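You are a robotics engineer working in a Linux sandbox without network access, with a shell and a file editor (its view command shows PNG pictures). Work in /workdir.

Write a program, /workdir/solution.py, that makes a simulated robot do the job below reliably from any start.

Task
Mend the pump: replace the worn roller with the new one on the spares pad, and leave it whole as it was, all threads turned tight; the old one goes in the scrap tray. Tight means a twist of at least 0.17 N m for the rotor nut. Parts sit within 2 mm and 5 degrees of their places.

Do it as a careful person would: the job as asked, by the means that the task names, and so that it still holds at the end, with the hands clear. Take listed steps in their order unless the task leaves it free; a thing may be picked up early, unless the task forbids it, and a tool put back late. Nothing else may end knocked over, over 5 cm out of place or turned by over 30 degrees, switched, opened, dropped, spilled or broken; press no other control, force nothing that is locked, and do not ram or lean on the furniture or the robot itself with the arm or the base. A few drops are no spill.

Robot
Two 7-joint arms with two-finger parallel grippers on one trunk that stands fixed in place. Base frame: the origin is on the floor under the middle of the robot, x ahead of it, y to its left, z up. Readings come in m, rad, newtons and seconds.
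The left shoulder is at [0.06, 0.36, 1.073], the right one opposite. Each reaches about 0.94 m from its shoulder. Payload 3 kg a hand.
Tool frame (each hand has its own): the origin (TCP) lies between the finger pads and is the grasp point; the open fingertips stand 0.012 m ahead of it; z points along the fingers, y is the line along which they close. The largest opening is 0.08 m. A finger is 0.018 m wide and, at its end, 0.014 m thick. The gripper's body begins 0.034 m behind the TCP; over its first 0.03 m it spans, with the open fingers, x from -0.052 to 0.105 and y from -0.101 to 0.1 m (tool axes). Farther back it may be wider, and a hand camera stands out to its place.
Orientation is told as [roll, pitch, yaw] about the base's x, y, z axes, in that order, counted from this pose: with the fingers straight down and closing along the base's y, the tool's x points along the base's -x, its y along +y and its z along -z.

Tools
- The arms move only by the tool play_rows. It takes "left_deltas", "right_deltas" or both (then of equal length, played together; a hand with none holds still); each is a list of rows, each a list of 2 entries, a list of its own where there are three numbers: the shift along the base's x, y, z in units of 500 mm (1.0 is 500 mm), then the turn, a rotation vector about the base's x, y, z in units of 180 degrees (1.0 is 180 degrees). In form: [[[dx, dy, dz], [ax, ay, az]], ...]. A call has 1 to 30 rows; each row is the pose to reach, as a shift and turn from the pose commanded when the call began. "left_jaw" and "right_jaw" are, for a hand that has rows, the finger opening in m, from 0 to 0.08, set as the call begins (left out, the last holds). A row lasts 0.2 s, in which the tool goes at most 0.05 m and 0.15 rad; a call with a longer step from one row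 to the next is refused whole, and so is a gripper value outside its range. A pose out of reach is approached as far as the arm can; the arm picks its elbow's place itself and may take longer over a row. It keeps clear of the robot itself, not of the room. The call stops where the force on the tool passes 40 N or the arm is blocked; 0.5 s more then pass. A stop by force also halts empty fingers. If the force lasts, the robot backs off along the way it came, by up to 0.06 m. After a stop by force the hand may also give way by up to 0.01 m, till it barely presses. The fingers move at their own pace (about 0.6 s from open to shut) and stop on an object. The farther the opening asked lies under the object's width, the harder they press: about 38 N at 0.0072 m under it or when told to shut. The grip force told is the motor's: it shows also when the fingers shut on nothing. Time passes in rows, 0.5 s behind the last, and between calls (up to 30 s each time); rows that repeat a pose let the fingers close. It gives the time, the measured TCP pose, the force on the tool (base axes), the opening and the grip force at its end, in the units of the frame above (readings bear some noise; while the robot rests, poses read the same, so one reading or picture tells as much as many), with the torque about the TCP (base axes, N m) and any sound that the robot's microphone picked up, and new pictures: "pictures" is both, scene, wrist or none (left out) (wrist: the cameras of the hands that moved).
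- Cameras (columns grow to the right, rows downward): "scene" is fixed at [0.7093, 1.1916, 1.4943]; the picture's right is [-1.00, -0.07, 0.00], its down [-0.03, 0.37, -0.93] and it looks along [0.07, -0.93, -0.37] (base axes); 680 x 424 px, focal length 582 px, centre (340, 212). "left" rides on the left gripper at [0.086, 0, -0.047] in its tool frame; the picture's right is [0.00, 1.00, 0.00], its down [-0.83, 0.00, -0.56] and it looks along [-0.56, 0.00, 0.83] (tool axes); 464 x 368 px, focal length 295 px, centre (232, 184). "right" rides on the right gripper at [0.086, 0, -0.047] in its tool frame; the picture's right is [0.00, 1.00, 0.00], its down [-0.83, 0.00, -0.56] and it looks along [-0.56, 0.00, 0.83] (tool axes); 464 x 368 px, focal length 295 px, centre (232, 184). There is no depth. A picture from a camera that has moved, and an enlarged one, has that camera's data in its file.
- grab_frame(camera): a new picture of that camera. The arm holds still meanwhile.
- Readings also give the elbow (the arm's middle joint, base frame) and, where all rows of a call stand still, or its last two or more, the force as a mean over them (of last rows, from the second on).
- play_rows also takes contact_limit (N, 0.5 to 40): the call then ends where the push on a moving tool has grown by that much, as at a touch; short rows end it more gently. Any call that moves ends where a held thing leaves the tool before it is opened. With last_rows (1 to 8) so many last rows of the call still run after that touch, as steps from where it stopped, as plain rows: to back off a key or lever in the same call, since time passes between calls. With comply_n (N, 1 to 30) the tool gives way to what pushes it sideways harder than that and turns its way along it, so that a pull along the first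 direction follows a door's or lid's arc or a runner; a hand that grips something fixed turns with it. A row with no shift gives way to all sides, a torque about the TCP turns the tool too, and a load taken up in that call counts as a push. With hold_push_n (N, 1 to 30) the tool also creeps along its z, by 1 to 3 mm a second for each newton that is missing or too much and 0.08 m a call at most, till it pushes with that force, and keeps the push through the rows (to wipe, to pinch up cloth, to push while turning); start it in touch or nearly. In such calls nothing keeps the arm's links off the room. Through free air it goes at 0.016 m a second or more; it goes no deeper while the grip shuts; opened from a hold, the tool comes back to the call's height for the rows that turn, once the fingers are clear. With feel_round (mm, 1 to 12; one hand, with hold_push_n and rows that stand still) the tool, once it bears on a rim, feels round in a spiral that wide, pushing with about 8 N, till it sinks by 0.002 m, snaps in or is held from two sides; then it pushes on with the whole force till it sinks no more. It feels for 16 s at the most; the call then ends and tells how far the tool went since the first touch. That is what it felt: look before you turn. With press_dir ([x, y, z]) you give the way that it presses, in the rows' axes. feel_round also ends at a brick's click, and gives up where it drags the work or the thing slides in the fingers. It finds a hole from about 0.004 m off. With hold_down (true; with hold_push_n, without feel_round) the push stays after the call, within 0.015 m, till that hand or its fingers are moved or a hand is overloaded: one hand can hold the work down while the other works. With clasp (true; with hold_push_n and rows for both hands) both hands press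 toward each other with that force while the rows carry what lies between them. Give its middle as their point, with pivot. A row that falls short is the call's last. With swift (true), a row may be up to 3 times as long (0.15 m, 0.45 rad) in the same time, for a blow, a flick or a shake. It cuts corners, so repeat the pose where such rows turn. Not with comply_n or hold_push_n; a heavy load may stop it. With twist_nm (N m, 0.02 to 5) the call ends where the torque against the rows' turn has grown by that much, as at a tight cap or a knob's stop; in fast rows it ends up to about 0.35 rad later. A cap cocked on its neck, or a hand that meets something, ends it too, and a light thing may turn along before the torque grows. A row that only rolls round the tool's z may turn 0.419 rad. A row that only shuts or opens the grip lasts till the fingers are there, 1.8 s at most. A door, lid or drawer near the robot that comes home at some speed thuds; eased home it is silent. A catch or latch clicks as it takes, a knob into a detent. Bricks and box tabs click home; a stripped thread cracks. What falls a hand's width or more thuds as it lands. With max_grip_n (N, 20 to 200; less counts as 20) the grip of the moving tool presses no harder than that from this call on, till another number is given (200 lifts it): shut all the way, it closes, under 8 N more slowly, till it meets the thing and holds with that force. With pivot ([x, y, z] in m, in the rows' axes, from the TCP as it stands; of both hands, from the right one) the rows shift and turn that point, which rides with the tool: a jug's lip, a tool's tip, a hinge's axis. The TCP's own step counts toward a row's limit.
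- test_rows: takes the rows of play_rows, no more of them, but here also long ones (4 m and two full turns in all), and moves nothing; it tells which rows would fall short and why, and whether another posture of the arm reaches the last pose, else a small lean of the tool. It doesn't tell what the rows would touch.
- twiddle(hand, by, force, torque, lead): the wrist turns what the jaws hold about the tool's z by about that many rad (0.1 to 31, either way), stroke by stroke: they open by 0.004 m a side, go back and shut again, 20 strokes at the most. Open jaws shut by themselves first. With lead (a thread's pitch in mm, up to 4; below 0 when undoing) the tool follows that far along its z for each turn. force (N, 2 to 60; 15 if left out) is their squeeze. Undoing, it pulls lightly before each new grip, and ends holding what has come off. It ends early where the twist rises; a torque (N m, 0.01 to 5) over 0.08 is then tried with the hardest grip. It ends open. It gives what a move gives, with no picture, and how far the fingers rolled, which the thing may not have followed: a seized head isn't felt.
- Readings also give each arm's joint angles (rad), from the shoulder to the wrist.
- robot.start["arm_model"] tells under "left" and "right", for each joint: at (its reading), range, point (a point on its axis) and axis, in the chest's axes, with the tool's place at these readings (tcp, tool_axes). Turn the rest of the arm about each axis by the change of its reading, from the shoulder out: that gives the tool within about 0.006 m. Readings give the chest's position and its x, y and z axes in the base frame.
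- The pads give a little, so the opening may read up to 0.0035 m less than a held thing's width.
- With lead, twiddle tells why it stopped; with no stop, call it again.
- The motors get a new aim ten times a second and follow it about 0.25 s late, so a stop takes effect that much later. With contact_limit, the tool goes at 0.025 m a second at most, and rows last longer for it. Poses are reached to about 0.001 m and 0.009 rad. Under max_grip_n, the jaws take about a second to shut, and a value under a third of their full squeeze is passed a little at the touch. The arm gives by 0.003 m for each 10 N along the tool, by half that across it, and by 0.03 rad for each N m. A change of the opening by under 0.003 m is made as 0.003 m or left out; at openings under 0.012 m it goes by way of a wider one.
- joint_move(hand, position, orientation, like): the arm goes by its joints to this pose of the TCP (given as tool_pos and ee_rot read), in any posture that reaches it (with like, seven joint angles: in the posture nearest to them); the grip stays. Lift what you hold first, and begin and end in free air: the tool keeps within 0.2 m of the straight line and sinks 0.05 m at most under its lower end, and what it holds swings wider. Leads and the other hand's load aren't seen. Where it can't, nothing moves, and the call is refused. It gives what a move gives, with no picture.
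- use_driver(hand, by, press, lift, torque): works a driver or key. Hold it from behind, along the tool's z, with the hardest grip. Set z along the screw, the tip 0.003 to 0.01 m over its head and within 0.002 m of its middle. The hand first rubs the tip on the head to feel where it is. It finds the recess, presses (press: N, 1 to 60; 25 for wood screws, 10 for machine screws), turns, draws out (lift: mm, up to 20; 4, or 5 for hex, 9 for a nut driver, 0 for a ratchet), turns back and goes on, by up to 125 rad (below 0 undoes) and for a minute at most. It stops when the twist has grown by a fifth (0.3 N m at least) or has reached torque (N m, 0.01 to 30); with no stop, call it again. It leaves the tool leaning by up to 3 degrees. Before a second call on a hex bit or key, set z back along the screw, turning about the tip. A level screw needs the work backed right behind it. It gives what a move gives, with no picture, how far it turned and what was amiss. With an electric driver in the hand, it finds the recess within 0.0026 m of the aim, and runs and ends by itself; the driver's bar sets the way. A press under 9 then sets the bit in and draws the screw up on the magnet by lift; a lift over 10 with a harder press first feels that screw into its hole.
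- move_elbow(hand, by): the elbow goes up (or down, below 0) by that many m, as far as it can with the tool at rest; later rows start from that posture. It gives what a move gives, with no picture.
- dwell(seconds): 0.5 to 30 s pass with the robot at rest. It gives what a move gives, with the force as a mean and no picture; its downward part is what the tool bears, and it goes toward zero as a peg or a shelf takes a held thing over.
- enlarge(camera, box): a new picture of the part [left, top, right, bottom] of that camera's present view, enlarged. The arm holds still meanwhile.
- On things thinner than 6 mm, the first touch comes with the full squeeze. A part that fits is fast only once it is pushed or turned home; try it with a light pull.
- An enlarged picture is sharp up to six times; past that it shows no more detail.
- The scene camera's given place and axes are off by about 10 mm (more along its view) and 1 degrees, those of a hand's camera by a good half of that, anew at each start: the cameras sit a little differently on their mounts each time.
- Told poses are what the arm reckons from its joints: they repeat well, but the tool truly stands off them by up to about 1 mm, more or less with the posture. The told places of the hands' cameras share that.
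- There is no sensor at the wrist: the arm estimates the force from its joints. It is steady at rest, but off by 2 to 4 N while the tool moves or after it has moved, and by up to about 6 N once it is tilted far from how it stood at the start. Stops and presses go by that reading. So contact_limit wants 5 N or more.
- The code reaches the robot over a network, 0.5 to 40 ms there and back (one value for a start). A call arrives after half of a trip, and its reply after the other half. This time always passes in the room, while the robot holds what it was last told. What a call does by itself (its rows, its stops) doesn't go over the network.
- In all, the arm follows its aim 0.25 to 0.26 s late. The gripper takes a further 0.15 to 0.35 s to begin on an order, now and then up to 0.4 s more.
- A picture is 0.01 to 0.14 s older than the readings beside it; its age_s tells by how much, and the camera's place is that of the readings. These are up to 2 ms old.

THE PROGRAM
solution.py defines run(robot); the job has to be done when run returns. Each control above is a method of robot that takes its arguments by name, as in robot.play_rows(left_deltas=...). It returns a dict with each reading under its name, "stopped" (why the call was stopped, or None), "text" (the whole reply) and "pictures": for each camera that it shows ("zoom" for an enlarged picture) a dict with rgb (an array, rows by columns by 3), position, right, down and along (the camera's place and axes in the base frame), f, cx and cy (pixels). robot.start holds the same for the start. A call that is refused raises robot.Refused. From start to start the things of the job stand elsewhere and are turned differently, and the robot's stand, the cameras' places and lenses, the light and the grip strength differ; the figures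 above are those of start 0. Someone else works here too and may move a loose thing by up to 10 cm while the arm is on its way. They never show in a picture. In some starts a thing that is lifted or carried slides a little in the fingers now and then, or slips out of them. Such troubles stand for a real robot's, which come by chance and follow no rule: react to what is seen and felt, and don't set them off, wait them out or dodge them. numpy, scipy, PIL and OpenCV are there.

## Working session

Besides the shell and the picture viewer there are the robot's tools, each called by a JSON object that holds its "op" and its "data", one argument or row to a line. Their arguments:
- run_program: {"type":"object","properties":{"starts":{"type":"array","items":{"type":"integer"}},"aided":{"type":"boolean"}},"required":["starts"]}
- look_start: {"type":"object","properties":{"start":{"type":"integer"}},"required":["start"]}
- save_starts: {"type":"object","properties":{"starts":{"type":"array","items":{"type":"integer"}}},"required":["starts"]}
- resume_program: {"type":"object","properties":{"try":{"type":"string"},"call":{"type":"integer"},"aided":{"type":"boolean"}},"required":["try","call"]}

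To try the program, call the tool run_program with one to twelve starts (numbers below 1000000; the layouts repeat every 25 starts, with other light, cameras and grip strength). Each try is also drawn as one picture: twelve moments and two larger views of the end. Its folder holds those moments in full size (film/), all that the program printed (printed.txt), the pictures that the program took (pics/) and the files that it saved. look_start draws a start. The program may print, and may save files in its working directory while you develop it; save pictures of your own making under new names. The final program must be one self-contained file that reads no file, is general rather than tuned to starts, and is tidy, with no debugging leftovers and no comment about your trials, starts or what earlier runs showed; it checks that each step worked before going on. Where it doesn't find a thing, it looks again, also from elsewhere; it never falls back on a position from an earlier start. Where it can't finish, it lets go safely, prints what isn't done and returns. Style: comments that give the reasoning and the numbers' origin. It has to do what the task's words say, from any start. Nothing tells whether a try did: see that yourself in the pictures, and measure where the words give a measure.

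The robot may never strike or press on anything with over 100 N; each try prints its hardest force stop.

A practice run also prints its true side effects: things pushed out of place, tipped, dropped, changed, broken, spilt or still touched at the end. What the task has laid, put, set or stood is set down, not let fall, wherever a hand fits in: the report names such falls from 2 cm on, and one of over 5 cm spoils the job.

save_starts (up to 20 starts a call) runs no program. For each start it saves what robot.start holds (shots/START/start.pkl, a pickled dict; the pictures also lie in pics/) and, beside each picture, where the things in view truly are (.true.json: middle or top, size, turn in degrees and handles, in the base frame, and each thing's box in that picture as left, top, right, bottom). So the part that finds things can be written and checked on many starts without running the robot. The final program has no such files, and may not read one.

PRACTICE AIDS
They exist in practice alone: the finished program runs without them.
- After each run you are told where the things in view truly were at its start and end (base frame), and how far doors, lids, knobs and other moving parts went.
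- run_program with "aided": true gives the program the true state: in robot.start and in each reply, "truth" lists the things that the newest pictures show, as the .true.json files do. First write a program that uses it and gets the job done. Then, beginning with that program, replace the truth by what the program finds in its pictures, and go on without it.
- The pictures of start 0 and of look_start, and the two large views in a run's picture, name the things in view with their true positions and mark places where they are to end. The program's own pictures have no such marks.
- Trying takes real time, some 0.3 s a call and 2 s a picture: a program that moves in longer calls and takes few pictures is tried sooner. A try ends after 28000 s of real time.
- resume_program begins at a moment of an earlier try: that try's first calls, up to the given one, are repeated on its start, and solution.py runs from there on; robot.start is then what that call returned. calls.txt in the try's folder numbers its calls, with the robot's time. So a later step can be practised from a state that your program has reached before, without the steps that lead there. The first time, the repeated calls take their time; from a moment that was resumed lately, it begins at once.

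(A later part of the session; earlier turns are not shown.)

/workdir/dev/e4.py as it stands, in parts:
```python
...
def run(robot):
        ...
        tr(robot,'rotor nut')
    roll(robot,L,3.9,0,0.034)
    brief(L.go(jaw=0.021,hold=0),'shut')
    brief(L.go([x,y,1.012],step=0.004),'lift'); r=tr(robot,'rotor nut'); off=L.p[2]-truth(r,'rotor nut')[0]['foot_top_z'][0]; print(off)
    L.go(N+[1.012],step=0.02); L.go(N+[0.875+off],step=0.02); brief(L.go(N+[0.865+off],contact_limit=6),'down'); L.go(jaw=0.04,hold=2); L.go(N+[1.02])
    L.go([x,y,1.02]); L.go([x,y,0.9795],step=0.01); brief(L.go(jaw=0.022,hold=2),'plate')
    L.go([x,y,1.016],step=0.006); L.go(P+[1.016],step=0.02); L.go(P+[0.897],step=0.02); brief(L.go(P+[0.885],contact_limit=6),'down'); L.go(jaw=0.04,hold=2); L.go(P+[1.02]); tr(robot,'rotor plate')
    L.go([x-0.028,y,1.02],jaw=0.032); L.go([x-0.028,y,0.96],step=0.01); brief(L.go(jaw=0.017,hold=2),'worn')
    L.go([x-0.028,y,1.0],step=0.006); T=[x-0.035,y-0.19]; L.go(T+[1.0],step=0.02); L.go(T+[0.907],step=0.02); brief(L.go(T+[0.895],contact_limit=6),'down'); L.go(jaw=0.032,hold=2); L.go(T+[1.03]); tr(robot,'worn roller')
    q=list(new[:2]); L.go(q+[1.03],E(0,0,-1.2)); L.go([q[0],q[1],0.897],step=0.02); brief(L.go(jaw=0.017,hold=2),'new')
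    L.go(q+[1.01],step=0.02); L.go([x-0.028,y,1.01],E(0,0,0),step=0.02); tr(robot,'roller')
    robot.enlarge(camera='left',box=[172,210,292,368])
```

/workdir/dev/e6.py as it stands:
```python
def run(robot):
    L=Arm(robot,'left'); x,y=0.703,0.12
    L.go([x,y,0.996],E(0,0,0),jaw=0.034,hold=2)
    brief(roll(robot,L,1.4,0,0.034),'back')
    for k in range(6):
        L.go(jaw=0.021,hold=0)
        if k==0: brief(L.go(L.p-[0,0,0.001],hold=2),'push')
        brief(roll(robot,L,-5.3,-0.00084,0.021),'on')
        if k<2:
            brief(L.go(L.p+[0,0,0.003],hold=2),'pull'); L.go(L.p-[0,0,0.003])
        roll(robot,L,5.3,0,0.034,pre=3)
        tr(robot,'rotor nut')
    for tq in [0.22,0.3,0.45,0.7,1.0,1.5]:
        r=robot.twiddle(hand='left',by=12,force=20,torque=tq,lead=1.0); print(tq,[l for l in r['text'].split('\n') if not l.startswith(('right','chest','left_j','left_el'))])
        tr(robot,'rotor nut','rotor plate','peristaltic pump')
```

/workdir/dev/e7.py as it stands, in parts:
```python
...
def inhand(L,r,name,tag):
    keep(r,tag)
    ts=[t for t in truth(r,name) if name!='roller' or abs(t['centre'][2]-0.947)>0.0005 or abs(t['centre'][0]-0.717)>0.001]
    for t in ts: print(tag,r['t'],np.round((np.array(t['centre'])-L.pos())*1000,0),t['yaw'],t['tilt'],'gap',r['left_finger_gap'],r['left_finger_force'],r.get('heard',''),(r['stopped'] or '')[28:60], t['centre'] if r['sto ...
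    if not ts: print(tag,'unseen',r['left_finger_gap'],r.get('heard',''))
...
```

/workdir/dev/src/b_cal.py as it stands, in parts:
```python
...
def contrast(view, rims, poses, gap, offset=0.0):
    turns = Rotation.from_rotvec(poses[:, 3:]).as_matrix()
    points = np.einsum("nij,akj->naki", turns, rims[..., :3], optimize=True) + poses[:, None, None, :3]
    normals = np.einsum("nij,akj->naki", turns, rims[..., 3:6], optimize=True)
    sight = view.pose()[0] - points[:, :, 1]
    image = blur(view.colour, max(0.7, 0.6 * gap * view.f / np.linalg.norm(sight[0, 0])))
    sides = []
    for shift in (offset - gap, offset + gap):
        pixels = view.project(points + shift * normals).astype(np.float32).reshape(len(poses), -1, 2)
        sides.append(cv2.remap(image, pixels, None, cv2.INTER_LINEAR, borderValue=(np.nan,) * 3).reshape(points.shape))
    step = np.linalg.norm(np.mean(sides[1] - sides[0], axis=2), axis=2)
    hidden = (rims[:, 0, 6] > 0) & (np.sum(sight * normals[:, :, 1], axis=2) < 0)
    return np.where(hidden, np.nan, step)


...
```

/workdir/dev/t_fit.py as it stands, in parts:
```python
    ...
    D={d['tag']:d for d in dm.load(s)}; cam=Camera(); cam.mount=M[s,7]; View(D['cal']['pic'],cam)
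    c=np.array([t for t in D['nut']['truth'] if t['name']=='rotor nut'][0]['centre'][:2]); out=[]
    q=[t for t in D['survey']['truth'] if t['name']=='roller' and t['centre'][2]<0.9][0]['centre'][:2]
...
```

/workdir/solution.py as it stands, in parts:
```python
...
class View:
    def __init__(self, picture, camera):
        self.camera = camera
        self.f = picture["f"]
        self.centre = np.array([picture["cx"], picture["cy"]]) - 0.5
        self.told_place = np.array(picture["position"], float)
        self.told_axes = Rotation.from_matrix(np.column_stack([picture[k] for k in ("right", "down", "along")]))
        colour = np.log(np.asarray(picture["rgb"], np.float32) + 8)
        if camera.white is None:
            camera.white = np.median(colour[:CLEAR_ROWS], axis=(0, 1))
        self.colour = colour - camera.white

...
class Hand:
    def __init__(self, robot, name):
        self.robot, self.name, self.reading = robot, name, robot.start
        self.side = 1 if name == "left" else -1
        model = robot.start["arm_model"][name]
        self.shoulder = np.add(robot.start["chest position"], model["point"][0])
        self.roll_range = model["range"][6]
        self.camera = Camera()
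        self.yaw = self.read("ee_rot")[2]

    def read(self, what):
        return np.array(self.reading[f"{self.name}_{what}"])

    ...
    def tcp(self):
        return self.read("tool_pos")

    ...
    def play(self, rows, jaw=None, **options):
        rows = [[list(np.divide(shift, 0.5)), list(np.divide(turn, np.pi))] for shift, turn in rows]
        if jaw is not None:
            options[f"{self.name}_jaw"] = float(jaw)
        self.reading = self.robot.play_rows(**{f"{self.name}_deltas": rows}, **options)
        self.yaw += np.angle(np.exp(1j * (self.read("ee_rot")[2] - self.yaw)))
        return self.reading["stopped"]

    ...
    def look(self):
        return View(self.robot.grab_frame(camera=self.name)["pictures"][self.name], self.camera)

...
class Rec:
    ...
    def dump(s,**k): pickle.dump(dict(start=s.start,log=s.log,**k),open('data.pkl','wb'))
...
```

View /workdir/dev/m.png

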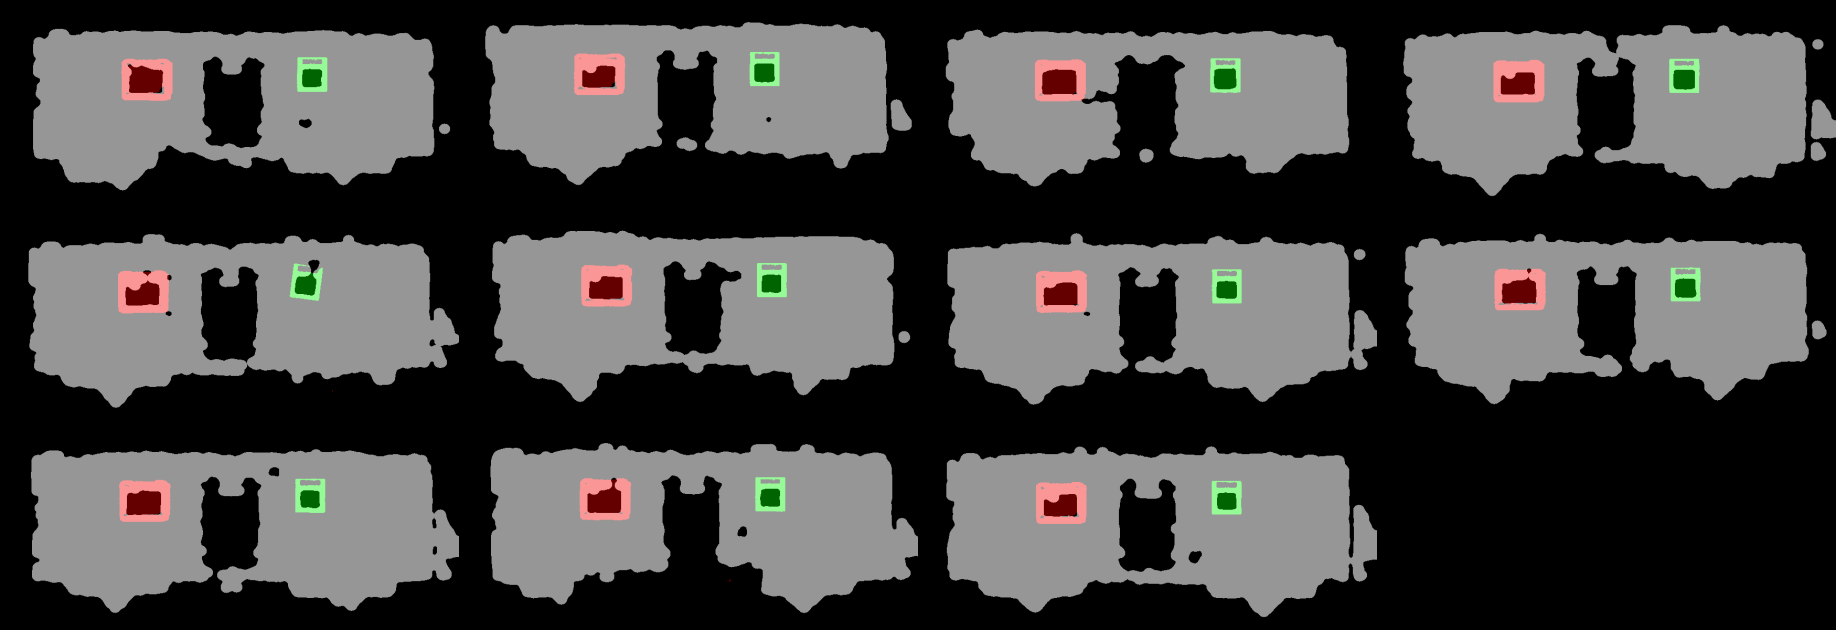

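```bash
cd /workdir; cat > dev/sol.py <<'E'
"""Replace the worn roller of a peristaltic pump."""
from dataclasses import dataclass, field
from itertools import combinations

import cv2
import numpy as np
from scipy.optimize import least_squares
from scipy.spatial.transform import Rotation

UP = np.array([0.0, 0.0, 1.0])
USUAL_BENCH = 0.87
FINGERTIP, BODY = 0.012, 0.034
ARM_LENGTH, WRIST_OFFSET, HAND_LENGTH = 0.719, 0.088, 0.207
PITCH, THREAD_TURNS = 0.001, 6
SHAFT_TOP, PIN_TOP, TRACK_TOP = 0.120, 0.097, 0.080
TRAY_FLOOR, TRAY_RIM, PAD_TOP = 0.004, 0.025, 0.003


class Stuck(Exception):
    """The job cannot go on."""


class Mishap(Exception):
    """A step went wrong in a way that another attempt may mend."""


class Slipped(Mishap):
    """The held part left the fingers."""


# ---------------------------------------------------------------- geometry

def about_z(angle):
    return Rotation.from_rotvec(np.multiply.outer(angle, UP))


def towards(angle):
    return np.stack([np.cos(angle), np.sin(angle)], axis=-1)


def distance(a, b):
    return np.linalg.norm(np.asarray(a)[..., :2] - np.asarray(b)[..., :2], axis=-1)


def rim(places, angles, z, near_side):
    ones = np.ones(len(angles))
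    return np.c_[places, z * ones, towards(angles), 0 * ones, near_side * ones].reshape(-1, 4, 7)


def circle(radius, z, middle=(0, 0), near_side=False, arcs=12):
    angles = np.linspace(0, 2 * np.pi, 4 * arcs, endpoint=False)
    return rim(middle + radius * towards(angles), angles, z, near_side)


def rounded_triangle(corners, radius, z, near_side=False):
    rims = []
    for corner, following in zip(corners, np.roll(corners, -1, axis=0)):
        angles = np.arctan2(corner[1], corner[0]) + np.linspace(-np.pi / 3, np.pi / 3, 16)
        rims.append(rim(corner + radius * towards(angles), angles, z, near_side))
        side = np.linspace(corner, following, 16) + radius * towards(angles[-1])
        rims.append(rim(side, np.full(16, angles[-1]), z, near_side))
    return np.concatenate(rims)


PINS = 0.028 * towards(np.pi + np.arange(3) * 2 * np.pi / 3)
KNOB_RIMS = np.concatenate([circle(0.014, 0.104), circle(0.014, 0.099, near_side=True),
                            circle(0.011, 0.082, near_side=True)])
NUT_RIMS = np.concatenate([circle(0.012, 0.014), circle(0.0033, 0.014, arcs=6), circle(0.0123, 0, near_side=True)])
PLATE_RIMS = np.concatenate([rounded_triangle(PINS, 0.0123, 0.005), rounded_triangle(PINS, 0.0123, 0, near_side=True)]
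                            + [circle(0.003, 0.005, pin, arcs=6) for pin in PINS])
ROLLER_RIMS = np.concatenate([circle(0.0104, 0.028), circle(0.003, 0.0275, arcs=6), circle(0.0104, 0, near_side=True)])
ROTOR_RIMS = np.concatenate([circle(0.0104, 0.028, pin) for pin in PINS[1:]] + [circle(0.038, 0, arcs=24)])

GREY, BLUE, BRASS, RED, GREEN = np.float32([(1 / 3,) * 3, (-1, 0, 1), (0.5, 0.5, -1), (1, -1, 0), (-1, 1, 0)])


@dataclass(eq=False)
class Part:
    name: str
    rims: np.ndarray
    radius: float
    height: float
    seat: float
    entry: float = 0.0
    width: float = 0.0
    sink: float = 0.0
    tint: np.ndarray = None
    blob: tuple = ()
    keyed: bool = False
    place: np.ndarray = field(default_factory=lambda: np.zeros(3))
    yaw: float = 0.0
    tilt: float = 0.0

    @property
    def grip_height(self):
        return self.height - self.sink


# ---------------------------------------------------------------- pictures

def blur(image, sigma):
    return cv2.GaussianBlur(image, (0, 0), sigma)


def ramp(value, low, high):
    return np.clip((value - low) / (high - low), 0, 1).astype(np.float32)


class Grid:
    def __init__(self, middle, size, cell):
        self.cell = cell
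        self.corner = np.asarray(middle)[:2] - np.asarray(size) / 2
        self.shape = (round(size[0] / cell), round(size[1] / cell))

    def place(self, cells):
        return self.corner + np.asarray(cells) * self.cell

    def places(self):
        return self.place(np.moveaxis(np.indices(self.shape), 0, -1))

    def peak(self, image):
        return self.place(np.unravel_index(image.argmax(), self.shape))

    def read(self, image, places):
        cells = np.clip(np.rint((places[..., :2] - self.corner) / self.cell).astype(int), 0, np.array(self.shape) - 1)
        return image[cells[..., 0], cells[..., 1]]

    def disc(self, radius):
        return cv2.getStructuringElement(cv2.MORPH_ELLIPSE, (2 * round(radius / self.cell) + 1,) * 2)

    def ring_mean(self, image, inner, outer):
        half = int(outer / self.cell)
        radius = np.hypot(*np.mgrid[-half:half + 1, -half:half + 1]) * self.cell
        ring = ((radius >= inner) & (radius <= outer)).astype(np.float32)
        return cv2.filter2D(image, -1, ring / ring.sum())

    def room(self, blocked):
        return cv2.distanceTransform(np.uint8(~blocked), cv2.DIST_L2, 5) * self.cell


class Camera:
    def __init__(self):
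        self.mount = np.zeros(6)
        self.white = None


class View:
    def __init__(self, picture, camera):
        self.camera, self.f = camera, picture["f"]
        self.centre = np.array([picture["cx"], picture["cy"]]) - 0.5
        self.told_place = np.array(picture["position"], float)
        self.told_axes = Rotation.from_matrix(np.column_stack([picture[k] for k in ("right", "down", "along")]))
        self.clear_rows = int(self.centre[1] + 0.22 * self.f)
        colour = np.log(np.asarray(picture["rgb"], np.float32) + 8)
        if camera.white is None:
            camera.white = np.median(colour[:self.clear_rows], axis=(0, 1))
        self.colour = colour - camera.white

    def pose(self):
        shift, turn = np.split(self.camera.mount, 2)
        return self.told_place + self.told_axes.apply(shift), (self.told_axes * Rotation.from_rotvec(turn)).as_matrix()

    def project(self, points):
        place, axes = self.pose()
        local = (points - place) @ axes
        return self.centre + self.f * local[..., :2] / np.maximum(local[..., 2:], 1e-3)

    def on_level(self, pixels, z):
        place, axes = self.pose()
        rays = np.c_[(pixels - self.centre) / self.f, np.ones(len(pixels))] @ axes.T
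        return place[:2] + rays[:, :2] * (z - place[2]) / rays[:, 2:]

    def from_above(self, image, grid, z):
        place, axes = self.pose()
        lens = np.array([[self.f, 0, self.centre[0]], [0, self.f, self.centre[1]], [0, 0, 1]])
        plane = np.column_stack([(0, grid.cell, 0), (grid.cell, 0, 0), np.r_[grid.corner, z] - place])
        return cv2.warpPerspective(image[:self.clear_rows], lens @ axes.T @ plane, grid.shape[::-1],
                                   flags=cv2.INTER_LINEAR | cv2.WARP_INVERSE_MAP)

    def covers(self, grid, z, margin):
        seen = self.from_above(np.ones(self.colour.shape[:2], np.float32), grid, z)
        return cv2.erode(seen, grid.disc(margin)) > 0.99


def grain(view, grid, z):
    flat = view.from_above(view.colour @ GREY, grid, z)
    fine = blur(flat, 0.8) - blur(flat, 3)
    return view.covers(grid, z, 0.005) * fine / np.sqrt(blur(fine ** 2, 5) + 1e-4)


def match_patches(first, second, reach, half=16):
    found, wide = [], half + reach
    for row in range(wide, first.shape[0] - wide, 24):
        for col in range(wide, first.shape[1] - wide, 24):
            patch = np.s_[row - half:row + half, col - half:col + half]
            if not (first[patch].all() and second[patch].all()):
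                continue
            window = second[row - wide:row + wide, col - wide:col + wide]
            fit = cv2.matchTemplate(window, first[patch], cv2.TM_CCOEFF_NORMED)
            _, best, _, (j, i) = cv2.minMaxLoc(fit)
            if best < 0.55 or not (0 < i < 2 * reach and 0 < j < 2 * reach):
                continue
            before, after = np.array([fit[i - 1, j], fit[i, j - 1]]), np.array([fit[i + 1, j], fit[i, j + 1]])
            sharpness = 2 * best - before - after
            if sharpness.min() > 0.04:
                found.append([(row, col), (row + i - reach, col + j - reach) + (after - before) / (2 * sharpness)])
    return np.reshape(found, (-1, 2, 2))


def calibrate(views, grid, bench):
    camera = views[0].camera
    for reach in (30, 20, 4):
        pairs = []
        for (a, grain_a), (b, grain_b) in combinations([(view, grain(view, grid, bench)) for view in views], 2):
            places = np.insert(grid.place(match_patches(grain_a, grain_b, reach)), 2, bench, axis=2)
            pairs.append((a, a.project(places[:, 0]), b, b.project(places[:, 1])))
        weights = np.concatenate([np.full((len(in_a), 1), np.sqrt(4 / (len(in_a) + 12))) for _, in_a, _, _ in pairs])

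        def misfit(mount):
            camera.mount = mount
            gaps = np.concatenate([a.on_level(in_a, bench) - b.on_level(in_b, bench) for a, in_a, b, in_b in pairs])
            return np.r_[(weights * np.arcsinh(gaps / 0.0005)).ravel(), mount / 0.006]

        camera.mount = least_squares(misfit, camera.mount, x_scale=0.01, method="lm").x
    return len(weights) > 150


def bare_bench(views, grid, z):
    agreement = np.zeros(grid.shape, np.float32)
    for a, b in combinations([grain(view, grid, z) for view in views], 2):
        energy = np.sqrt((blur(a * a, 4) + 0.05) * (blur(b * b, 4) + 0.05))
        for shift in ((0, 0), (0, 1), (1, 0), (0, -1), (-1, 0)):
            agreement = np.maximum(agreement, blur(a * np.roll(b, shift, (0, 1)), 4) / energy)
    bare = cv2.morphologyEx(np.uint8(blur(agreement, 2) > 0.62), cv2.MORPH_CLOSE, grid.disc(0.004))
    return cv2.morphologyEx(bare, cv2.MORPH_OPEN, grid.disc(0.012)) > 0


def mean_over_views(views, grid, z, score):
    seen = [view.covers(grid, z, 0.012) for view in views]
    return np.sum([covered * score(view) for view, covered in zip(views, seen)], axis=0) / (np.sum(seen, axis=0) + 0.5)


def coloured(views, grid, z, tint, least):
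    def share(view):
        return view.from_above(ramp(blur(view.colour, 1) @ tint, 0.8 * least, least), grid, z)

    return cv2.morphologyEx(np.uint8(mean_over_views(views, grid, z, share) > 0.4), cv2.MORPH_OPEN, grid.disc(0.004)) > 0


def likeness(views, grid, part, foot):
    level, face, *around = part.blob

    def score(view):
        image = view.from_above(view.colour @ part.tint, grid, foot + level)
        return grid.ring_mean(image, *face) - np.max([grid.ring_mean(image, *ring) for ring in around], axis=0)

    return mean_over_views(views, grid, foot + level, score)


def pump_likeness(views, grid, z):
    total = 0
    for view in views:
        colour = blur(view.colour, 1)
        blue = ramp(colour @ BLUE, 0.25, 0.5)
        dark = ramp(-colour @ GREY, 0.1, 0.4) * (1 - blue)
        total += (grid.ring_mean(view.from_above(blue, grid, z), 0, 0.032)
                  * grid.ring_mean(view.from_above(dark, grid, z - 0.02), 0.046, 0.06))
    return total / len(views)


def contrast(view, rims, poses, gap, offset=0.0):
    turns = (Rotation.from_rotvec(poses[:, 3:] * (1, 1, 0)) * about_z(poses[:, 5])).as_matrix()
    points = np.einsum("nij,akj->naki", turns, rims[..., :3], optimize=True) + poses[:, None, None, :3]
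    normals = np.einsum("nij,akj->naki", turns, rims[..., 3:6], optimize=True)
    sight = view.pose()[0] - points[:, :, 1]
    image = blur(view.colour, max(0.7, 0.6 * gap * view.f / np.linalg.norm(sight[0, 0])))
    sides = []
    for shift in (offset - gap, offset + gap):
        pixels = np.float32(view.project(points + shift * normals)).reshape(len(poses), -1, 2)
        sides.append(cv2.remap(image, pixels, None, cv2.INTER_LINEAR, borderValue=(np.nan,) * 3).reshape(points.shape))
    step = np.linalg.norm(np.mean(sides[1] - sides[0], axis=2), axis=2)
    hidden = (rims[:, 0, 6] > 0) & (np.sum(sight * normals[:, :, 1], axis=2) < 0)
    return np.where(hidden, np.nan, step)


def fit_rims(view, rims, guess, spread):
    random = np.random.default_rng(0)
    size = np.abs(rims[..., :3]).max()
    trials = random.uniform(-1, 1, (1000 * len(spread), len(spread)))
    for _ in range(12):
        poses = guess + trials @ spread
        scatter = np.max(np.std(poses, axis=0) * (1, 1, 1, size, size, size))
        steps = np.nan_to_num(contrast(view, rims, poses, np.clip(0.5 * scatter, 0.00025, 0.0012)))
        best = trials[np.argsort(-np.sum(steps / (steps + 0.15), axis=1))[:25]]
        trials = random.multivariate_normal(best[:10].mean(axis=0), 1.5 * np.cov(best.T), 150 * len(spread))
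    pose = guess + best.mean(axis=0) @ spread
    inside, on, outside = (contrast(view, rims, pose[None], 0.0003, offset)[0] for offset in (-0.0009, 0, 0.0009))
    return pose, np.sum(on > 1.2 * np.maximum(inside, outside) + 0.01) / max(np.sum(np.isfinite(on)), len(rims) / 2)


# ---------------------------------------------------------------- one arm

class Hand:
    def __init__(self, robot, name):
        self.robot, self.name, self.reading = robot, name, robot.start
        self.side = 1 if name == "left" else -1
        model = robot.start["arm_model"][name]
        self.shoulder = np.add(robot.start["chest position"], model["point"][0])
        self.roll_sign = np.sign(model["axis"][6][2])
        self.roll_range = np.sort(self.roll_sign * np.array(model["range"][6]))
        self.yaw = self.read("ee_rot")[2]
        self.camera = Camera()
        self.trued = False
        self.holding = None

    def read(self, what):
        return np.array(self.reading[f"{self.name}_{what}"])

    @property
    def tcp(self):
        return self.read("tool_pos")

    @property
    def attitude(self):
        return Rotation.from_euler("xyz", self.read("ee_rot"))

    @property
    def wrist_roll(self):
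        return self.roll_sign * self.read("joint angles")[6]

    def spare_reach(self, point):
        rise = point[..., 2] + HAND_LENGTH - self.shoulder[2]
        return WRIST_OFFSET + np.sqrt(ARM_LENGTH ** 2 - rise ** 2) - distance(point, self.shoulder)

    def lean_for(self, point):
        axis = np.cross(point - self.shoulder, UP)
        return axis / np.linalg.norm(axis) * max(0.0, -self.spare_reach(point)) * 1.2 / HAND_LENGTH

    def yaw_limits(self):
        return self.yaw - self.wrist_roll + self.roll_range + (0.2, -0.2)

    def can_turn_to(self, places, yaw):
        offset = places[..., :2] - self.shoulder[:2]
        roll = yaw - np.arctan2(offset[..., 1], offset[..., 0])
        return (roll > self.roll_range[0] + 0.35) & (roll < self.roll_range[1] - 0.35)

    def note(self, reading):
        roll = self.wrist_roll
        self.reading = reading
        expected = self.yaw + self.wrist_roll - roll
        self.yaw = expected + np.angle(np.exp(1j * (self.read("ee_rot")[2] - expected)))
        stopped = reading["stopped"] or ""
        if self.holding and "left the tool" in stopped:
            raise Slipped(f"the {self.holding.name} slipped out of the fingers")
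        return stopped

    def play(self, rows, jaw=None, **options):
        options[f"{self.name}_deltas"] = [[list(np.divide(shift, 0.5)), list(np.divide(turn, np.pi))] for shift, turn in rows]
        if jaw is not None:
            options[f"{self.name}_jaw"] = jaw
        return self.note(self.robot.play_rows(**options))

    def go(self, point, yaw, step, **options):
        while True:
            lean = (self.attitude * about_z(-self.yaw)).as_rotvec()
            shift, turn, tip = point - self.tcp, yaw - self.yaw, self.lean_for(point) - lean
            count = 1 + int(max(np.linalg.norm(shift) / step, (abs(turn) + np.linalg.norm(tip)) / 0.14))
            rows = []
            for share in np.arange(1, min(count, 22) + 1) / count:
                attitude = Rotation.from_rotvec(lean + share * tip) * about_z(self.yaw + share * turn)
                rows.append((share * shift, (attitude * self.attitude.inv()).as_rotvec()))
            stopped = self.play(rows, **options)
            if stopped or len(rows) == count:
                return stopped

    def move(self, point, yaw=None, jaw=None):
        stopped = self.go(np.asarray(point), self.yaw if yaw is None else yaw, 0.02 if self.holding else 0.04, jaw=jaw)
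        if stopped:
            raise Mishap(stopped)

    def settle(self, point, yaw, jaw=None):
        for _ in range(3):
            self.move(point, yaw, jaw)
            if np.linalg.norm(self.tcp - point) < 0.0005:
                return

    def feel_to(self, point, yaw=None, force=7):
        return bool(self.go(np.asarray(point), self.yaw if yaw is None else yaw, 0.0015, contact_limit=force))

    def shift(self, rise, count=1, **options):
        return self.play([(UP * rise * (i + 1) / count, 0 * UP) for i in range(count)], **options)

    def press(self, force):
        self.shift(0, 8, hold_push_n=force)

    def set_jaws(self, opening):
        self.shift(0, 2, jaw=opening)

    def roll(self, angle, rise, **options):
        count = 1 + int(abs(angle) / 0.4)
        return self.play([(UP * rise * share, UP * angle * share) for share in np.arange(1, count + 1) / count], **options)

    def look(self):
        self.whole_view = View(self.robot.grab_frame(camera=self.name)["pictures"][self.name], self.camera)
        self.whole_attitude, self.whole_tcp = self.attitude, self.tcp
        return self.whole_view

    def look_at(self, point, radius):
        point = self.whole_tcp + (self.whole_attitude * self.attitude.inv()).apply(point - self.tcp)
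        view = self.whole_view
        size = np.array(view.colour.shape[1::-1])
        share = np.clip(2 * view.f * radius / np.linalg.norm(point - view.told_place) / size[1], 1 / 6, 0.9)
        corner = np.clip(view.project(point) - share * size / 2, 0, (1 - share) * size)
        box = [int(edge) for edge in (*corner, *(corner + share * size))]
        return View(self.robot.enlarge(camera=self.name, box=box)["pictures"]["zoom"], self.camera)


# ---------------------------------------------------------------- the job

BODY_OUTLINE = np.array([(x, y) for x in np.linspace(-0.052, 0.052, 9) for y in np.linspace(-0.101, 0.101, 17)]
                        + [(x, y) for x in np.linspace(-0.115, -0.06, 6) for y in np.linspace(-0.03, 0.03, 6)])
FINGER_OUTLINE = np.array([(x, side * y) for x in (-0.009, 0, 0.009) for y in (0.018, 0.028, 0.038) for side in (1, -1)])
YAWS = np.radians(np.arange(-225, 226, 7.5))


class Job:
    def __init__(self, robot):
        self.robot = robot
        self.hands = [Hand(robot, "left"), Hand(robot, "right")]
        self.hand = None
        self.bench = USUAL_BENCH
        self.guard = Part("guard", KNOB_RIMS, radius=0.063, height=0.104, seat=0.050, entry=TRACK_TOP,
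                          width=0.028, sink=0.007, tint=-GREY, blob=(0.093, (0, 0.011), (0.026, 0.032)))
        self.nut = Part("rotor nut", NUT_RIMS, radius=0.0125, height=0.014, seat=0.107, entry=SHAFT_TOP,
                        width=0.025, sink=0.0, tint=BRASS, blob=(0.012, (0.005, 0.011), (0.017, 0.023)))
        self.plate = Part("rotor plate", PLATE_RIMS, radius=0.041, height=0.016, seat=0.091, entry=SHAFT_TOP,
                          width=0.026, sink=-0.003, tint=BLUE, blob=(0.005, (0, 0.026), (0.044, 0.052)), keyed=True)
        roller = dict(rims=ROLLER_RIMS, radius=0.0105, height=0.028, seat=0.063, entry=PIN_TOP, width=0.021, sink=0.001)
        self.worn = Part("worn roller", tint=RED, blob=(0.024, (0.004, 0.009), (0.022, 0.028)), **roller)
        self.new = Part("new roller", tint=GREY, blob=(0.029, (0.005, 0.009), (0, 0.002), (0.012, 0.017)), **roller)
        self.rotor = Part("rotor", ROTOR_RIMS, radius=0.039, height=0.034, seat=0.063, keyed=True)
        self.parts = [self.guard, self.nut, self.plate, self.worn, self.new]
        self.fitted = [self.worn, self.plate, self.nut, self.guard]

    # ------------------------------------------------------------ getting about

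    def at(self, place, height):
        return np.r_[place[:2], self.bench + height]

    def use(self, hand):
        for other in self.hands:
            if other is not hand and other is self.hand:
                self.withdraw(other)
        self.hand = hand

    def choose_hand(self, *places):
        points = np.array([self.at(place, SHAFT_TOP) for place in places])
        self.use(max(self.hands, key=lambda hand: min(hand.spare_reach(points).min(), 0.02) + 0.005 * (hand is self.hand)))

    def withdraw(self, hand):
        rest = hand.shoulder + (0.39, hand.side * 0.09, 0.15)
        hand.move(np.r_[hand.tcp[:2], max(hand.tcp[2], self.bench + 0.19)])
        hand.move(rest, 0.0, jaw=0.08)

    def safe_level(self):
        held = self.hand.holding
        tallest = max([self.bench + SHAFT_TOP] + [part.place[2] + part.height for part in self.parts if part is not held])
        return tallest + 0.014 + (held.grip_height if held else FINGERTIP + 0.005)

    def rise(self):
        if self.hand.tcp[2] < self.safe_level() - 0.003:
            self.hand.move(np.r_[self.hand.tcp[:2], self.safe_level()])

    def travel(self, point, yaw, jaw=None):
        self.rise()
        self.hand.move(np.r_[point[:2], max(point[2], self.safe_level())], yaw, jaw)
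        if point[2] < self.safe_level():
            self.hand.move(point, yaw)

    # ------------------------------------------------------------ the first look round

    def find_pump(self):
        grid, level = Grid((0.7, 0), (0.7, 1.3), 0.004), self.bench + self.plate.seat
        views = [View(self.robot.start["pictures"][hand.name], hand.camera) for hand in self.hands]
        for aside in (0.2, 0.4, None):
            score = pump_likeness(views, grid, level)
            if score.max() > 0.1:
                return self.place_pump(grid.peak(score), 0.0)
            if aside is None:
                raise Stuck("the pump is not in sight")
            for hand in self.hands:
                hand.move((0.58, hand.side * aside, self.bench + 0.35), 0.0)
            views = [hand.look() for hand in self.hands]

    def place_pump(self, middle, yaw):
        self.rotor.place, self.rotor.yaw = self.at(middle, self.rotor.seat), yaw
        for part in self.fitted:
            part.place = self.seat_of(part)
        if self.plate in self.fitted:
            self.plate.yaw = yaw

    def seat_of(self, part):
        offset = about_z(self.rotor.yaw).apply(np.r_[PINS[0], 0]) if part in (self.worn, self.new) else 0
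        return self.at(self.rotor.place + offset, part.seat)

    def survey(self):
        self.find_pump()
        pump, views = self.rotor.place, {}
        self.hands.sort(key=lambda hand: hand.spare_reach(pump))
        self.hand = self.hands[1]
        for hand in self.hands:
            self.use(hand)
            views[hand] = []
            for ahead, aside, height, yaw in ((-0.09, 0.30, 0.26, 0), (-0.03, 0.26, 0.21, 1.2), (-0.03, 0.26, 0.21, -1.2),
                                              (-0.03, 0.26, 0.21, 0), (0.0, 0.14, 0.28, 0), (-0.09, 0.08, 0.26, 0)):
                hand.move(self.at(pump + (ahead, hand.side * aside, 0), height), yaw)
                views[hand].append(hand.look())

        def calibrate_both():
            for hand in self.hands:
                if not calibrate(views[hand], Grid(pump + (0, hand.side * 0.22, 0), (0.42, 0.52), 0.001), self.bench):
                    raise Stuck(f"the {hand.name} camera shows too little of the bench to be calibrated")

        calibrate_both()
        everything, near = sum(views.values(), []), Grid(pump, (0.2, 0.2), 0.002)
        self.place_pump(near.peak(pump_likeness(everything, near, self.bench + self.plate.seat + 0.005)), 0.0)
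        self.find(self.guard)
        self.bench = self.gauge(self.guard, 0.025) - self.guard.seat - self.guard.height
        calibrate_both()
        self.place_pump(self.guard.place, 0.0)
        self.map_bench(everything)
        self.new.place = self.candidates(self.new, everything, [0.0])[0]

    def map_bench(self, views):
        self.grid = grid = Grid(self.rotor.place + (0.03, 0, 0), (0.56, 1.1), 0.0012)
        self.places = grid.places()
        self.tray = coloured(views, grid, self.bench + 0.6 * TRAY_RIM, RED, 0.8)
        self.pad = coloured(views, grid, self.bench + PAD_TOP, GREEN, 0.4)
        bare = bare_bench(views, grid, self.bench)
        known = bare | self.tray | self.pad | (np.abs(self.places - self.rotor.place[:2]).max(axis=2) < 0.1)
        self.table = grid.room(~(cv2.morphologyEx(np.uint8(known), cv2.MORPH_CLOSE, grid.disc(0.025)) > 0)) > 0.012
        self.bare = bare & self.table
        self.surroundings = 1.4 * grid.room(self.table) * (self.places[..., 0] > self.rotor.place[0] - 0.08)

    # ------------------------------------------------------------ room for the hand

    def heights(self, without):
        heights = np.max([self.surroundings, self.tray * TRAY_RIM, self.pad * PAD_TOP], axis=0)
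        along, across = np.moveaxis((self.places - self.rotor.place[:2]) @ about_z(self.rotor.yaw).as_matrix()[:2, :2], 2, 0)
        shapes = [((along > -0.091) & (along < 0.075) & (abs(across) < 0.075), 0.05)]
        shapes += [(np.hypot(along, across) < radius, top) for radius, top in
                   ((0.06, 0.058), (0.054, TRACK_TOP), (self.rotor.radius, PIN_TOP), (0.005, SHAFT_TOP))]
        shapes += [(distance(self.places, part.place) < part.radius, part.place[2] + part.height - self.bench)
                   for part in self.parts if part is not without]
        return np.max([heights] + [inside * top for inside, top in shapes], axis=0)

    def clearances(self, heights, places, level):
        room = np.full((len(places), len(YAWS)), np.inf)
        for outline, underside in ((BODY_OUTLINE, level + BODY), (FINGER_OUTLINE, level - FINGERTIP)):
            free = self.grid.room(heights > max(underside - 0.002, PAD_TOP + 0.001))
            for i, yaw in enumerate(YAWS):
                points = places[:, None, :2] + outline @ about_z(yaw).as_matrix()[:2, :2].T
                room[:, i] = np.minimum(room[:, i], self.grid.read(free, points).min(axis=1))
        return np.where(self.hand.can_turn_to(places[:, None], YAWS), room, -1)

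    def grip_yaw(self, part, place, wanted):
        if distance(place, self.rotor.place) < 0.05:
            return self.rotor.yaw
        room = self.clearances(self.heights(part), place[None], place[2] - self.bench + part.grip_height)[0]
        return YAWS[np.argmax(np.minimum(room, 0.02) - 0.002 * abs(YAWS - wanted))]

    def free_spot(self, part):
        heights = self.heights(part)
        spots = self.places[::8, ::8].reshape(-1, 2)
        spots = np.c_[spots, np.full(len(spots), self.bench)]
        fits = self.grid.read(self.grid.room(~self.bare | (heights > 0)), spots) > part.radius + 0.012
        spots = spots[fits & (self.hand.spare_reach(spots + UP * 0.17) > 0.005)]
        room = self.clearances(heights, spots, part.grip_height)
        cost = distance(spots, self.rotor.place)[:, None] + 0.02 * abs(YAWS) + 10 * np.maximum(0.02 - room, 0)
        apart = part.radius + (0.13 if part.height > BODY else 0.05)
        others = [other.place for other in self.parts if other is not part and other not in self.fitted]
        for place in others + [self.tray_middle()]:
            cost += 3 * np.maximum(apart - distance(spots, place), 0)[:, None]
        if not np.any(room > 0.008):
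            raise Stuck(f"there is no room on the bench for the {part.name}")
        spot, yaw = np.unravel_index(np.argmin(np.where(room > 0.008, cost, np.inf)), cost.shape)
        return spots[spot], YAWS[yaw]

    def tray_middle(self):
        if not self.tray.any():
            raise Stuck("the scrap tray is not in sight")
        return self.at(np.median(self.places[self.tray], axis=0), TRAY_FLOOR)

    # ------------------------------------------------------------ finding parts

    def measure(self, part, doubt=0.012, loose=False):
        reach = np.abs(part.rims[..., :2]).max()
        view = self.hand.look_at(part.place + UP * part.rims[..., 2].mean(), reach + doubt + 0.012)
        spread = [(doubt, 0, 0, 0, 0, 0), (0, doubt, 0, 0, 0, 0)]
        if part.keyed:
            spread.append((0, 0, 0, 0, 0, 1.05 if loose else 0.15))
        if loose:
            sight = view.pose()[0] - part.place
            spread.append(np.r_[0.008 * sight / sight[2], 0, 0, 0])
        pose, quality = fit_rims(view, part.rims, np.r_[part.place, 0, 0, part.yaw], np.array(spread))
        print(f"M {part.name} {np.round(pose[:3], 4)} {pose[5]:.3f} q{quality:.2f}")  #DEV
        if quality < 0.36:
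            return False
        part.place, part.yaw = pose[:3], pose[5]
        return True

    def view_point(self, part):
        return np.r_[part.place[:2], max(part.place[2] + part.height + 0.055, self.safe_level())]

    def candidates(self, part, views, levels):
        grid = Grid(part.place if part.place.any() else self.rotor.place, (0.6, 1.2), 0.0015)
        allowed = self.grid.read(self.table, grid.places())
        found = []
        for level in levels:
            score = likeness(views, grid, part, self.bench + level) * allowed
            for _ in range(2):
                place = grid.peak(score)
                found.append((score.max(), self.at(place, level)))
                score[distance(grid.places(), place) < 0.03] = 0
        return [place for _, place in sorted(found, key=lambda entry: -entry[0])[:3]]

    def find(self, part, yaw=0.0):
        self.travel(self.view_point(part), yaw, jaw=0.08)
        if self.measure(part):
            return
        last = part.place
        for spacing in (0.06, 0.2):
            views = []
            for aside in (-spacing, 0, spacing):
                self.travel(self.at((self.rotor.place[0] - 0.08, last[1] + aside), 0.27), 0.0)
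                views.append(self.hand.look())
            for part.place in self.candidates(part, views, [0.0, 0.05, part.seat]):
                self.travel(self.view_point(part), 0.0)
                if self.measure(part, loose=True):
                    return
            part.place = last
        raise Stuck(f"the {part.name} is not to be found")

    def measure_pump(self):
        hand = self.hand
        top = self.fitted[-1] if self.guard in self.fitted else self.plate if self.plate in self.fitted else self.rotor
        yaw = self.rotor.yaw
        if not hand.trued:
            self.find(top, yaw - hand.roll_sign * np.pi)
            opposite = top.place
        self.find(top, yaw)
        if not hand.trued:
            error = (opposite - top.place) / 2
            print("true", np.round(error * 1000, 2))  #DEV
            hand.camera.mount[:3] += hand.whole_view.told_axes.inv().apply(
                (hand.whole_attitude * hand.attitude.inv()).apply(error))
            top.place, hand.trued = top.place + error, True
        self.place_pump(top.place, top.yaw if top.keyed else yaw)

    # ------------------------------------------------------------ handling parts

    def gauge(self, part, doubt=0.012, force=10):
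        hand, top = self.hand, part.place + UP * (part.height + FINGERTIP)
        self.travel(top + UP * doubt, hand.yaw, jaw=0.012)
        if hand.feel_to(top - UP * doubt):
            hand.press(force)
        level = hand.tcp[2] - FINGERTIP
        print(f"G {part.name} {level:.4f}")  #DEV
        hand.move(top + UP * doubt)
        return level

    def grip(self, part, squeeze=0.005):
        hand = self.hand
        hand.set_jaws(part.width - squeeze)
        if not (part.width - 0.004 < hand.read("finger_gap") < part.width + 0.003 and hand.read("finger_force") > 5):
            self.release(part)
            raise Mishap(f"the fingers missed the {part.name}")

    def release(self, part):
        self.hand.holding = None
        self.hand.set_jaws(part.width + 0.012)

    def approach(self, part, yaw):
        hand = self.hand
        hand.move(part.place + UP * (part.height + 0.035), yaw, jaw=part.width + 0.012)
        if not self.measure(part, doubt=0.005):
            raise Mishap(f"the {part.name} is no longer where it was")
        point = part.place + UP * part.grip_height
        hand.settle(point + UP * (part.sink + FINGERTIP + 0.004), yaw)
        if hand.feel_to(point, yaw, force=10) and hand.tcp[2] > point[2] + 0.002:
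            raise Mishap(f"the fingers met something over the {part.name}")

    def pick(self, part):
        yaw = self.grip_yaw(part, part.place, 0.0)
        if part not in self.fitted:
            self.find(part, yaw)
            yaw = self.grip_yaw(part, part.place, yaw)
        self.travel(self.view_point(part), yaw)
        self.approach(part, yaw)
        self.grip(part)
        self.take(part)

    def take(self, part):
        hand = self.hand
        hand.holding = part
        self.twist = part.yaw - hand.yaw
        if part in self.fitted:
            self.fitted.remove(part)
            hand.move(self.at(hand.tcp, part.entry + 0.004 + part.grip_height))
        self.rise()
        hand.look_at(hand.tcp - UP * 0.015, 0.04)  #DEV

    def set_down(self, part, spot, yaw):
        hand, point = self.hand, spot + UP * part.grip_height
        self.travel(point + UP * 0.015, yaw)
        if not hand.feel_to(point - UP * 0.008, yaw) or hand.tcp[2] > point[2] + 0.012:
            raise Mishap(f"the {part.name} did not come to rest where it should")
        part.place, part.yaw = spot, hand.yaw + self.twist
        self.release(part)
        self.rise()

    def park(self, part):
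        self.set_down(part, *self.free_spot(part))

    def lower_onto_pump(self, part, yaw, foot):
        hand, place = self.hand, self.seat_of(part)
        self.travel(self.at(place, part.entry + 0.008 + part.grip_height), yaw)
        hand.settle(self.at(place, part.entry + 0.005 + part.grip_height), yaw)
        hand.look_at(hand.tcp - UP * 0.015, 0.04)  #DEV
        hand.feel_to(self.at(place, foot - 0.004 + part.grip_height), yaw)
        short = hand.tcp[2] - part.grip_height - self.bench - foot
        print(f"L {part.name} {short * 1000:.1f}")  #DEV
        return short

    def check_seated(self, part, force=10):
        proud = self.gauge(part, force=force) - self.bench - part.seat - part.height
        if abs(proud) > 0.0018:
            raise Mishap(f"the {part.name} stands {proud * 1000:.1f} mm off its seat")

    # ------------------------------------------------------------ the nut's thread

    def comes_free(self):
        start = self.hand.tcp[2]
        self.hand.shift(0.003, 2)
        free = self.hand.tcp[2] - start > 0.0018
        print(f"pull {(self.hand.tcp[2] - start) * 1000:.1f} {self.hand.read('wrist_force')[2]}")  #DEV
        self.hand.shift(-0.003, 2)
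        return free

    def wind_back(self, yaw, lifted):
        self.hand.roll(yaw - self.hand.yaw, 0)
        self.hand.settle(self.seat_of(self.nut) + UP * (self.nut.grip_height + lifted), yaw)

    def unscrew(self):
        hand, nut = self.hand, self.nut
        self.approach(nut, self.rotor.yaw)
        low, high = hand.yaw_limits()
        turns = 0
        while turns < 2 * THREAD_TURNS:
            self.wind_back(low, min(turns, THREAD_TURNS) * PITCH)
            self.grip(nut, 0.006)
            stroke = (high - low) / (2 * np.pi)
            hand.roll(high - low, PITCH * np.clip(THREAD_TURNS - turns, 0, stroke))
            turns += stroke
            if turns > THREAD_TURNS and self.comes_free():
                return self.take(nut)
            self.release(nut)
        raise Stuck("the rotor nut does not come off")

    def screw_on(self):
        hand, nut = self.hand, self.nut
        self.travel(self.at(self.rotor.place, 0.16), 0.0)
        low, high = hand.yaw_limits()
        if self.lower_onto_pump(nut, high, nut.seat + THREAD_TURNS * PITCH) > 0.004:
            raise Mishap("the rotor nut did not go onto the shaft")
        stroke = (high - low) / (2 * np.pi)
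        hand.shift(-0.001)
        hand.roll(low - high, -stroke * PITCH)
        if self.comes_free():
            raise Mishap("the rotor nut did not take the thread")
        self.release(nut)
        self.fitted.append(nut)
        nut.place = self.seat_of(nut)
        left = THREAD_TURNS - stroke
        while left > 0.6:
            turns = min(stroke, left - 0.5)
            self.wind_back(high, left * PITCH)
            self.grip(nut, 0.004)
            stopped = hand.roll(-2 * np.pi * turns, -turns * PITCH, twist_nm=0.25)
            self.release(nut)
            left = 0 if stopped else left - turns
        self.wind_back((low + high) / 2, left * PITCH)
        for _ in range(4):
            stopped = hand.note(self.robot.twiddle(hand=hand.name, by=6.0, force=20, torque=0.3, lead=PITCH * 1000))
            print("T", stopped)  #DEV
            if "rose to the torque" in stopped or "too hard" in stopped:
                return
        raise Stuck("the rotor nut does not come tight")

    # ------------------------------------------------------------ the steps

    def take_off(self, part):
        self.choose_hand(part.place, self.rotor.place)
        if part in self.fitted:
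            self.measure_pump()
        if part is self.nut and part in self.fitted:
            self.unscrew()
        else:
            self.pick(part)
        self.park(part)

    def scrap_worn(self):
        self.choose_hand(self.worn.place, self.tray_middle())
        tray = self.tray_middle()
        views = []
        for aside in (0.0, self.hand.side * 0.06):
            self.travel(self.at(tray + (-0.06, aside, 0), 0.22), 0.0)
            views.append(self.hand.look())
        self.tray = coloured(views, self.grid, self.bench + 0.6 * TRAY_RIM, RED, 0.8)
        if self.worn in self.fitted:
            self.measure_pump()
        self.pick(self.worn)
        self.set_down(self.worn, self.tray_middle(), 0.0)

    def put_on(self, part):
        self.choose_hand(part.place, self.seat_of(part))
        self.measure_pump()
        self.pick(part)
        if part is self.nut:
            self.screw_on()
            self.rise()
        else:
            yaw = self.rotor.yaw - self.twist if part.keyed else self.rotor.yaw
            short = self.lower_onto_pump(part, yaw, part.seat)
            if short > 0.007:
                raise Mishap(f"the {part.name} stopped {short * 1000:.0f} mm short of its seat")
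            self.hand.press(12)
            self.release(part)
            part.place, part.yaw = self.seat_of(part), self.rotor.yaw
            self.fitted.append(part)
        self.check_seated(part)

    def recover(self, mishap):
        hand, part = self.hand, self.hand.holding
        if isinstance(mishap, Slipped):
            part.place = self.at(hand.tcp, 0)
            self.release(part)
        self.rise()
        if hand.holding:
            self.park(part)

    def attempt(self, step, *arguments):
        mishap = None
        for _ in range(5):
            try:
                if mishap:
                    self.recover(mishap)
                return step(*arguments)
            except Mishap as error:
                print(f"Trying again: {error}.")
                mishap = error
        raise Stuck(str(mishap))

    def steps(self):
        return [("find the pump and the things round it", self.survey),
                ("take the guard off", self.take_off, self.guard),
                ("undo the rotor nut", self.take_off, self.nut),
                ("take the rotor plate off", self.take_off, self.plate),
                ("put the worn roller in the scrap tray", self.scrap_worn),
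                ("fit the new roller", self.put_on, self.new),
                ("refit the rotor plate", self.put_on, self.plate),
                ("refit and tighten the rotor nut", self.put_on, self.nut),
                ("refit the guard", self.put_on, self.guard)]


def run(robot):
    job = Job(robot)
    steps = job.steps()
    try:
        while steps:
            robot.tag = steps[0][0]  #DEV
            job.attempt(*steps[0][1:])
            steps.pop(0)
        print("The pump is mended.")
    except (Stuck, robot.Refused) as reason:
        print(f"Stopped: {reason}. Not done: {'; '.join(step[0] for step in steps)}.")
    job.withdraw(job.hand)
E
cat > dev/rec.py <<'E'


import pickle, builtins, traceback
class Rec:
    def __init__(s,robot): s.r=robot; s.start=robot.start; s.Refused=robot.Refused; s.log=[]; s.tag=''; s.out=[]; s.t=0
    def __getattr__(s,n):
        f=getattr(s.r,n)
        def call(**k):
            r=f(**k); s.log.append(dict(call=n,tag=s.tag,args=k,rep=r)); s.t=r.get('t',s.t); return r
        return call
_run=run
def run(robot):
    global print
    R=Rec(robot)
    def print(*a):
        m=' '.join(str(x) for x in a); R.out.append('%3d %5.1f %s'%(len(R.log),R.t,m)); R.log and R.log[-1].setdefault('said',[]).append(m)
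        if m.startswith(('Trying','Stopped','The pump')): builtins.print(m[:150])
    try: _run(R)
    except Exception: R.out.append(traceback.format_exc()); builtins.print(traceback.format_exc()[-300:])
    finally:
        pickle.dump(dict(start=R.start,log=R.log),open('data.pkl','wb')); open('log.txt','w').write('\n'.join(R.out)+'\n')
E
cat > dev/mk.sh <<'E'
#!/bin/bash
cd /workdir
if [ "$1" = final ]; then grep -v '#DEV' dev/sol.py > solution.py; else cat dev/sol.py dev/rec.py > solution.py; fi
python3 -c "import solution"
E
chmod +x dev/mk.sh; dev/mk.sh; python3 -m pyflakes dev/sol.py 2>&1 | head
```

```text
python3.13: No module named pyflakes
```

```bash
cd /workdir; python3 - <<'E'
p='dev/sol.py'; s=open(p).read()
s=s.replace('''        self.find(self.guard)
        self.bench = self.gauge''','''        self.map_bench(everything)
        self.find(self.guard)
        self.bench = self.gauge''').replace('''        self.place_pump(self.guard.place, 0.0)
        self.map_bench(everything)
''','''        self.place_pump(self.guard.place, 0.0)
''').replace("top = self.fitted[-1] if self.guard in self.fitted else self.plate if self.plate in self.fitted else self.rotor","top = next((part for part in (self.guard, self.plate) if part in self.fitted), self.rotor)")
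open(p,'w').write(s)
E
dev/mk.sh
```

```text
(no output)
```

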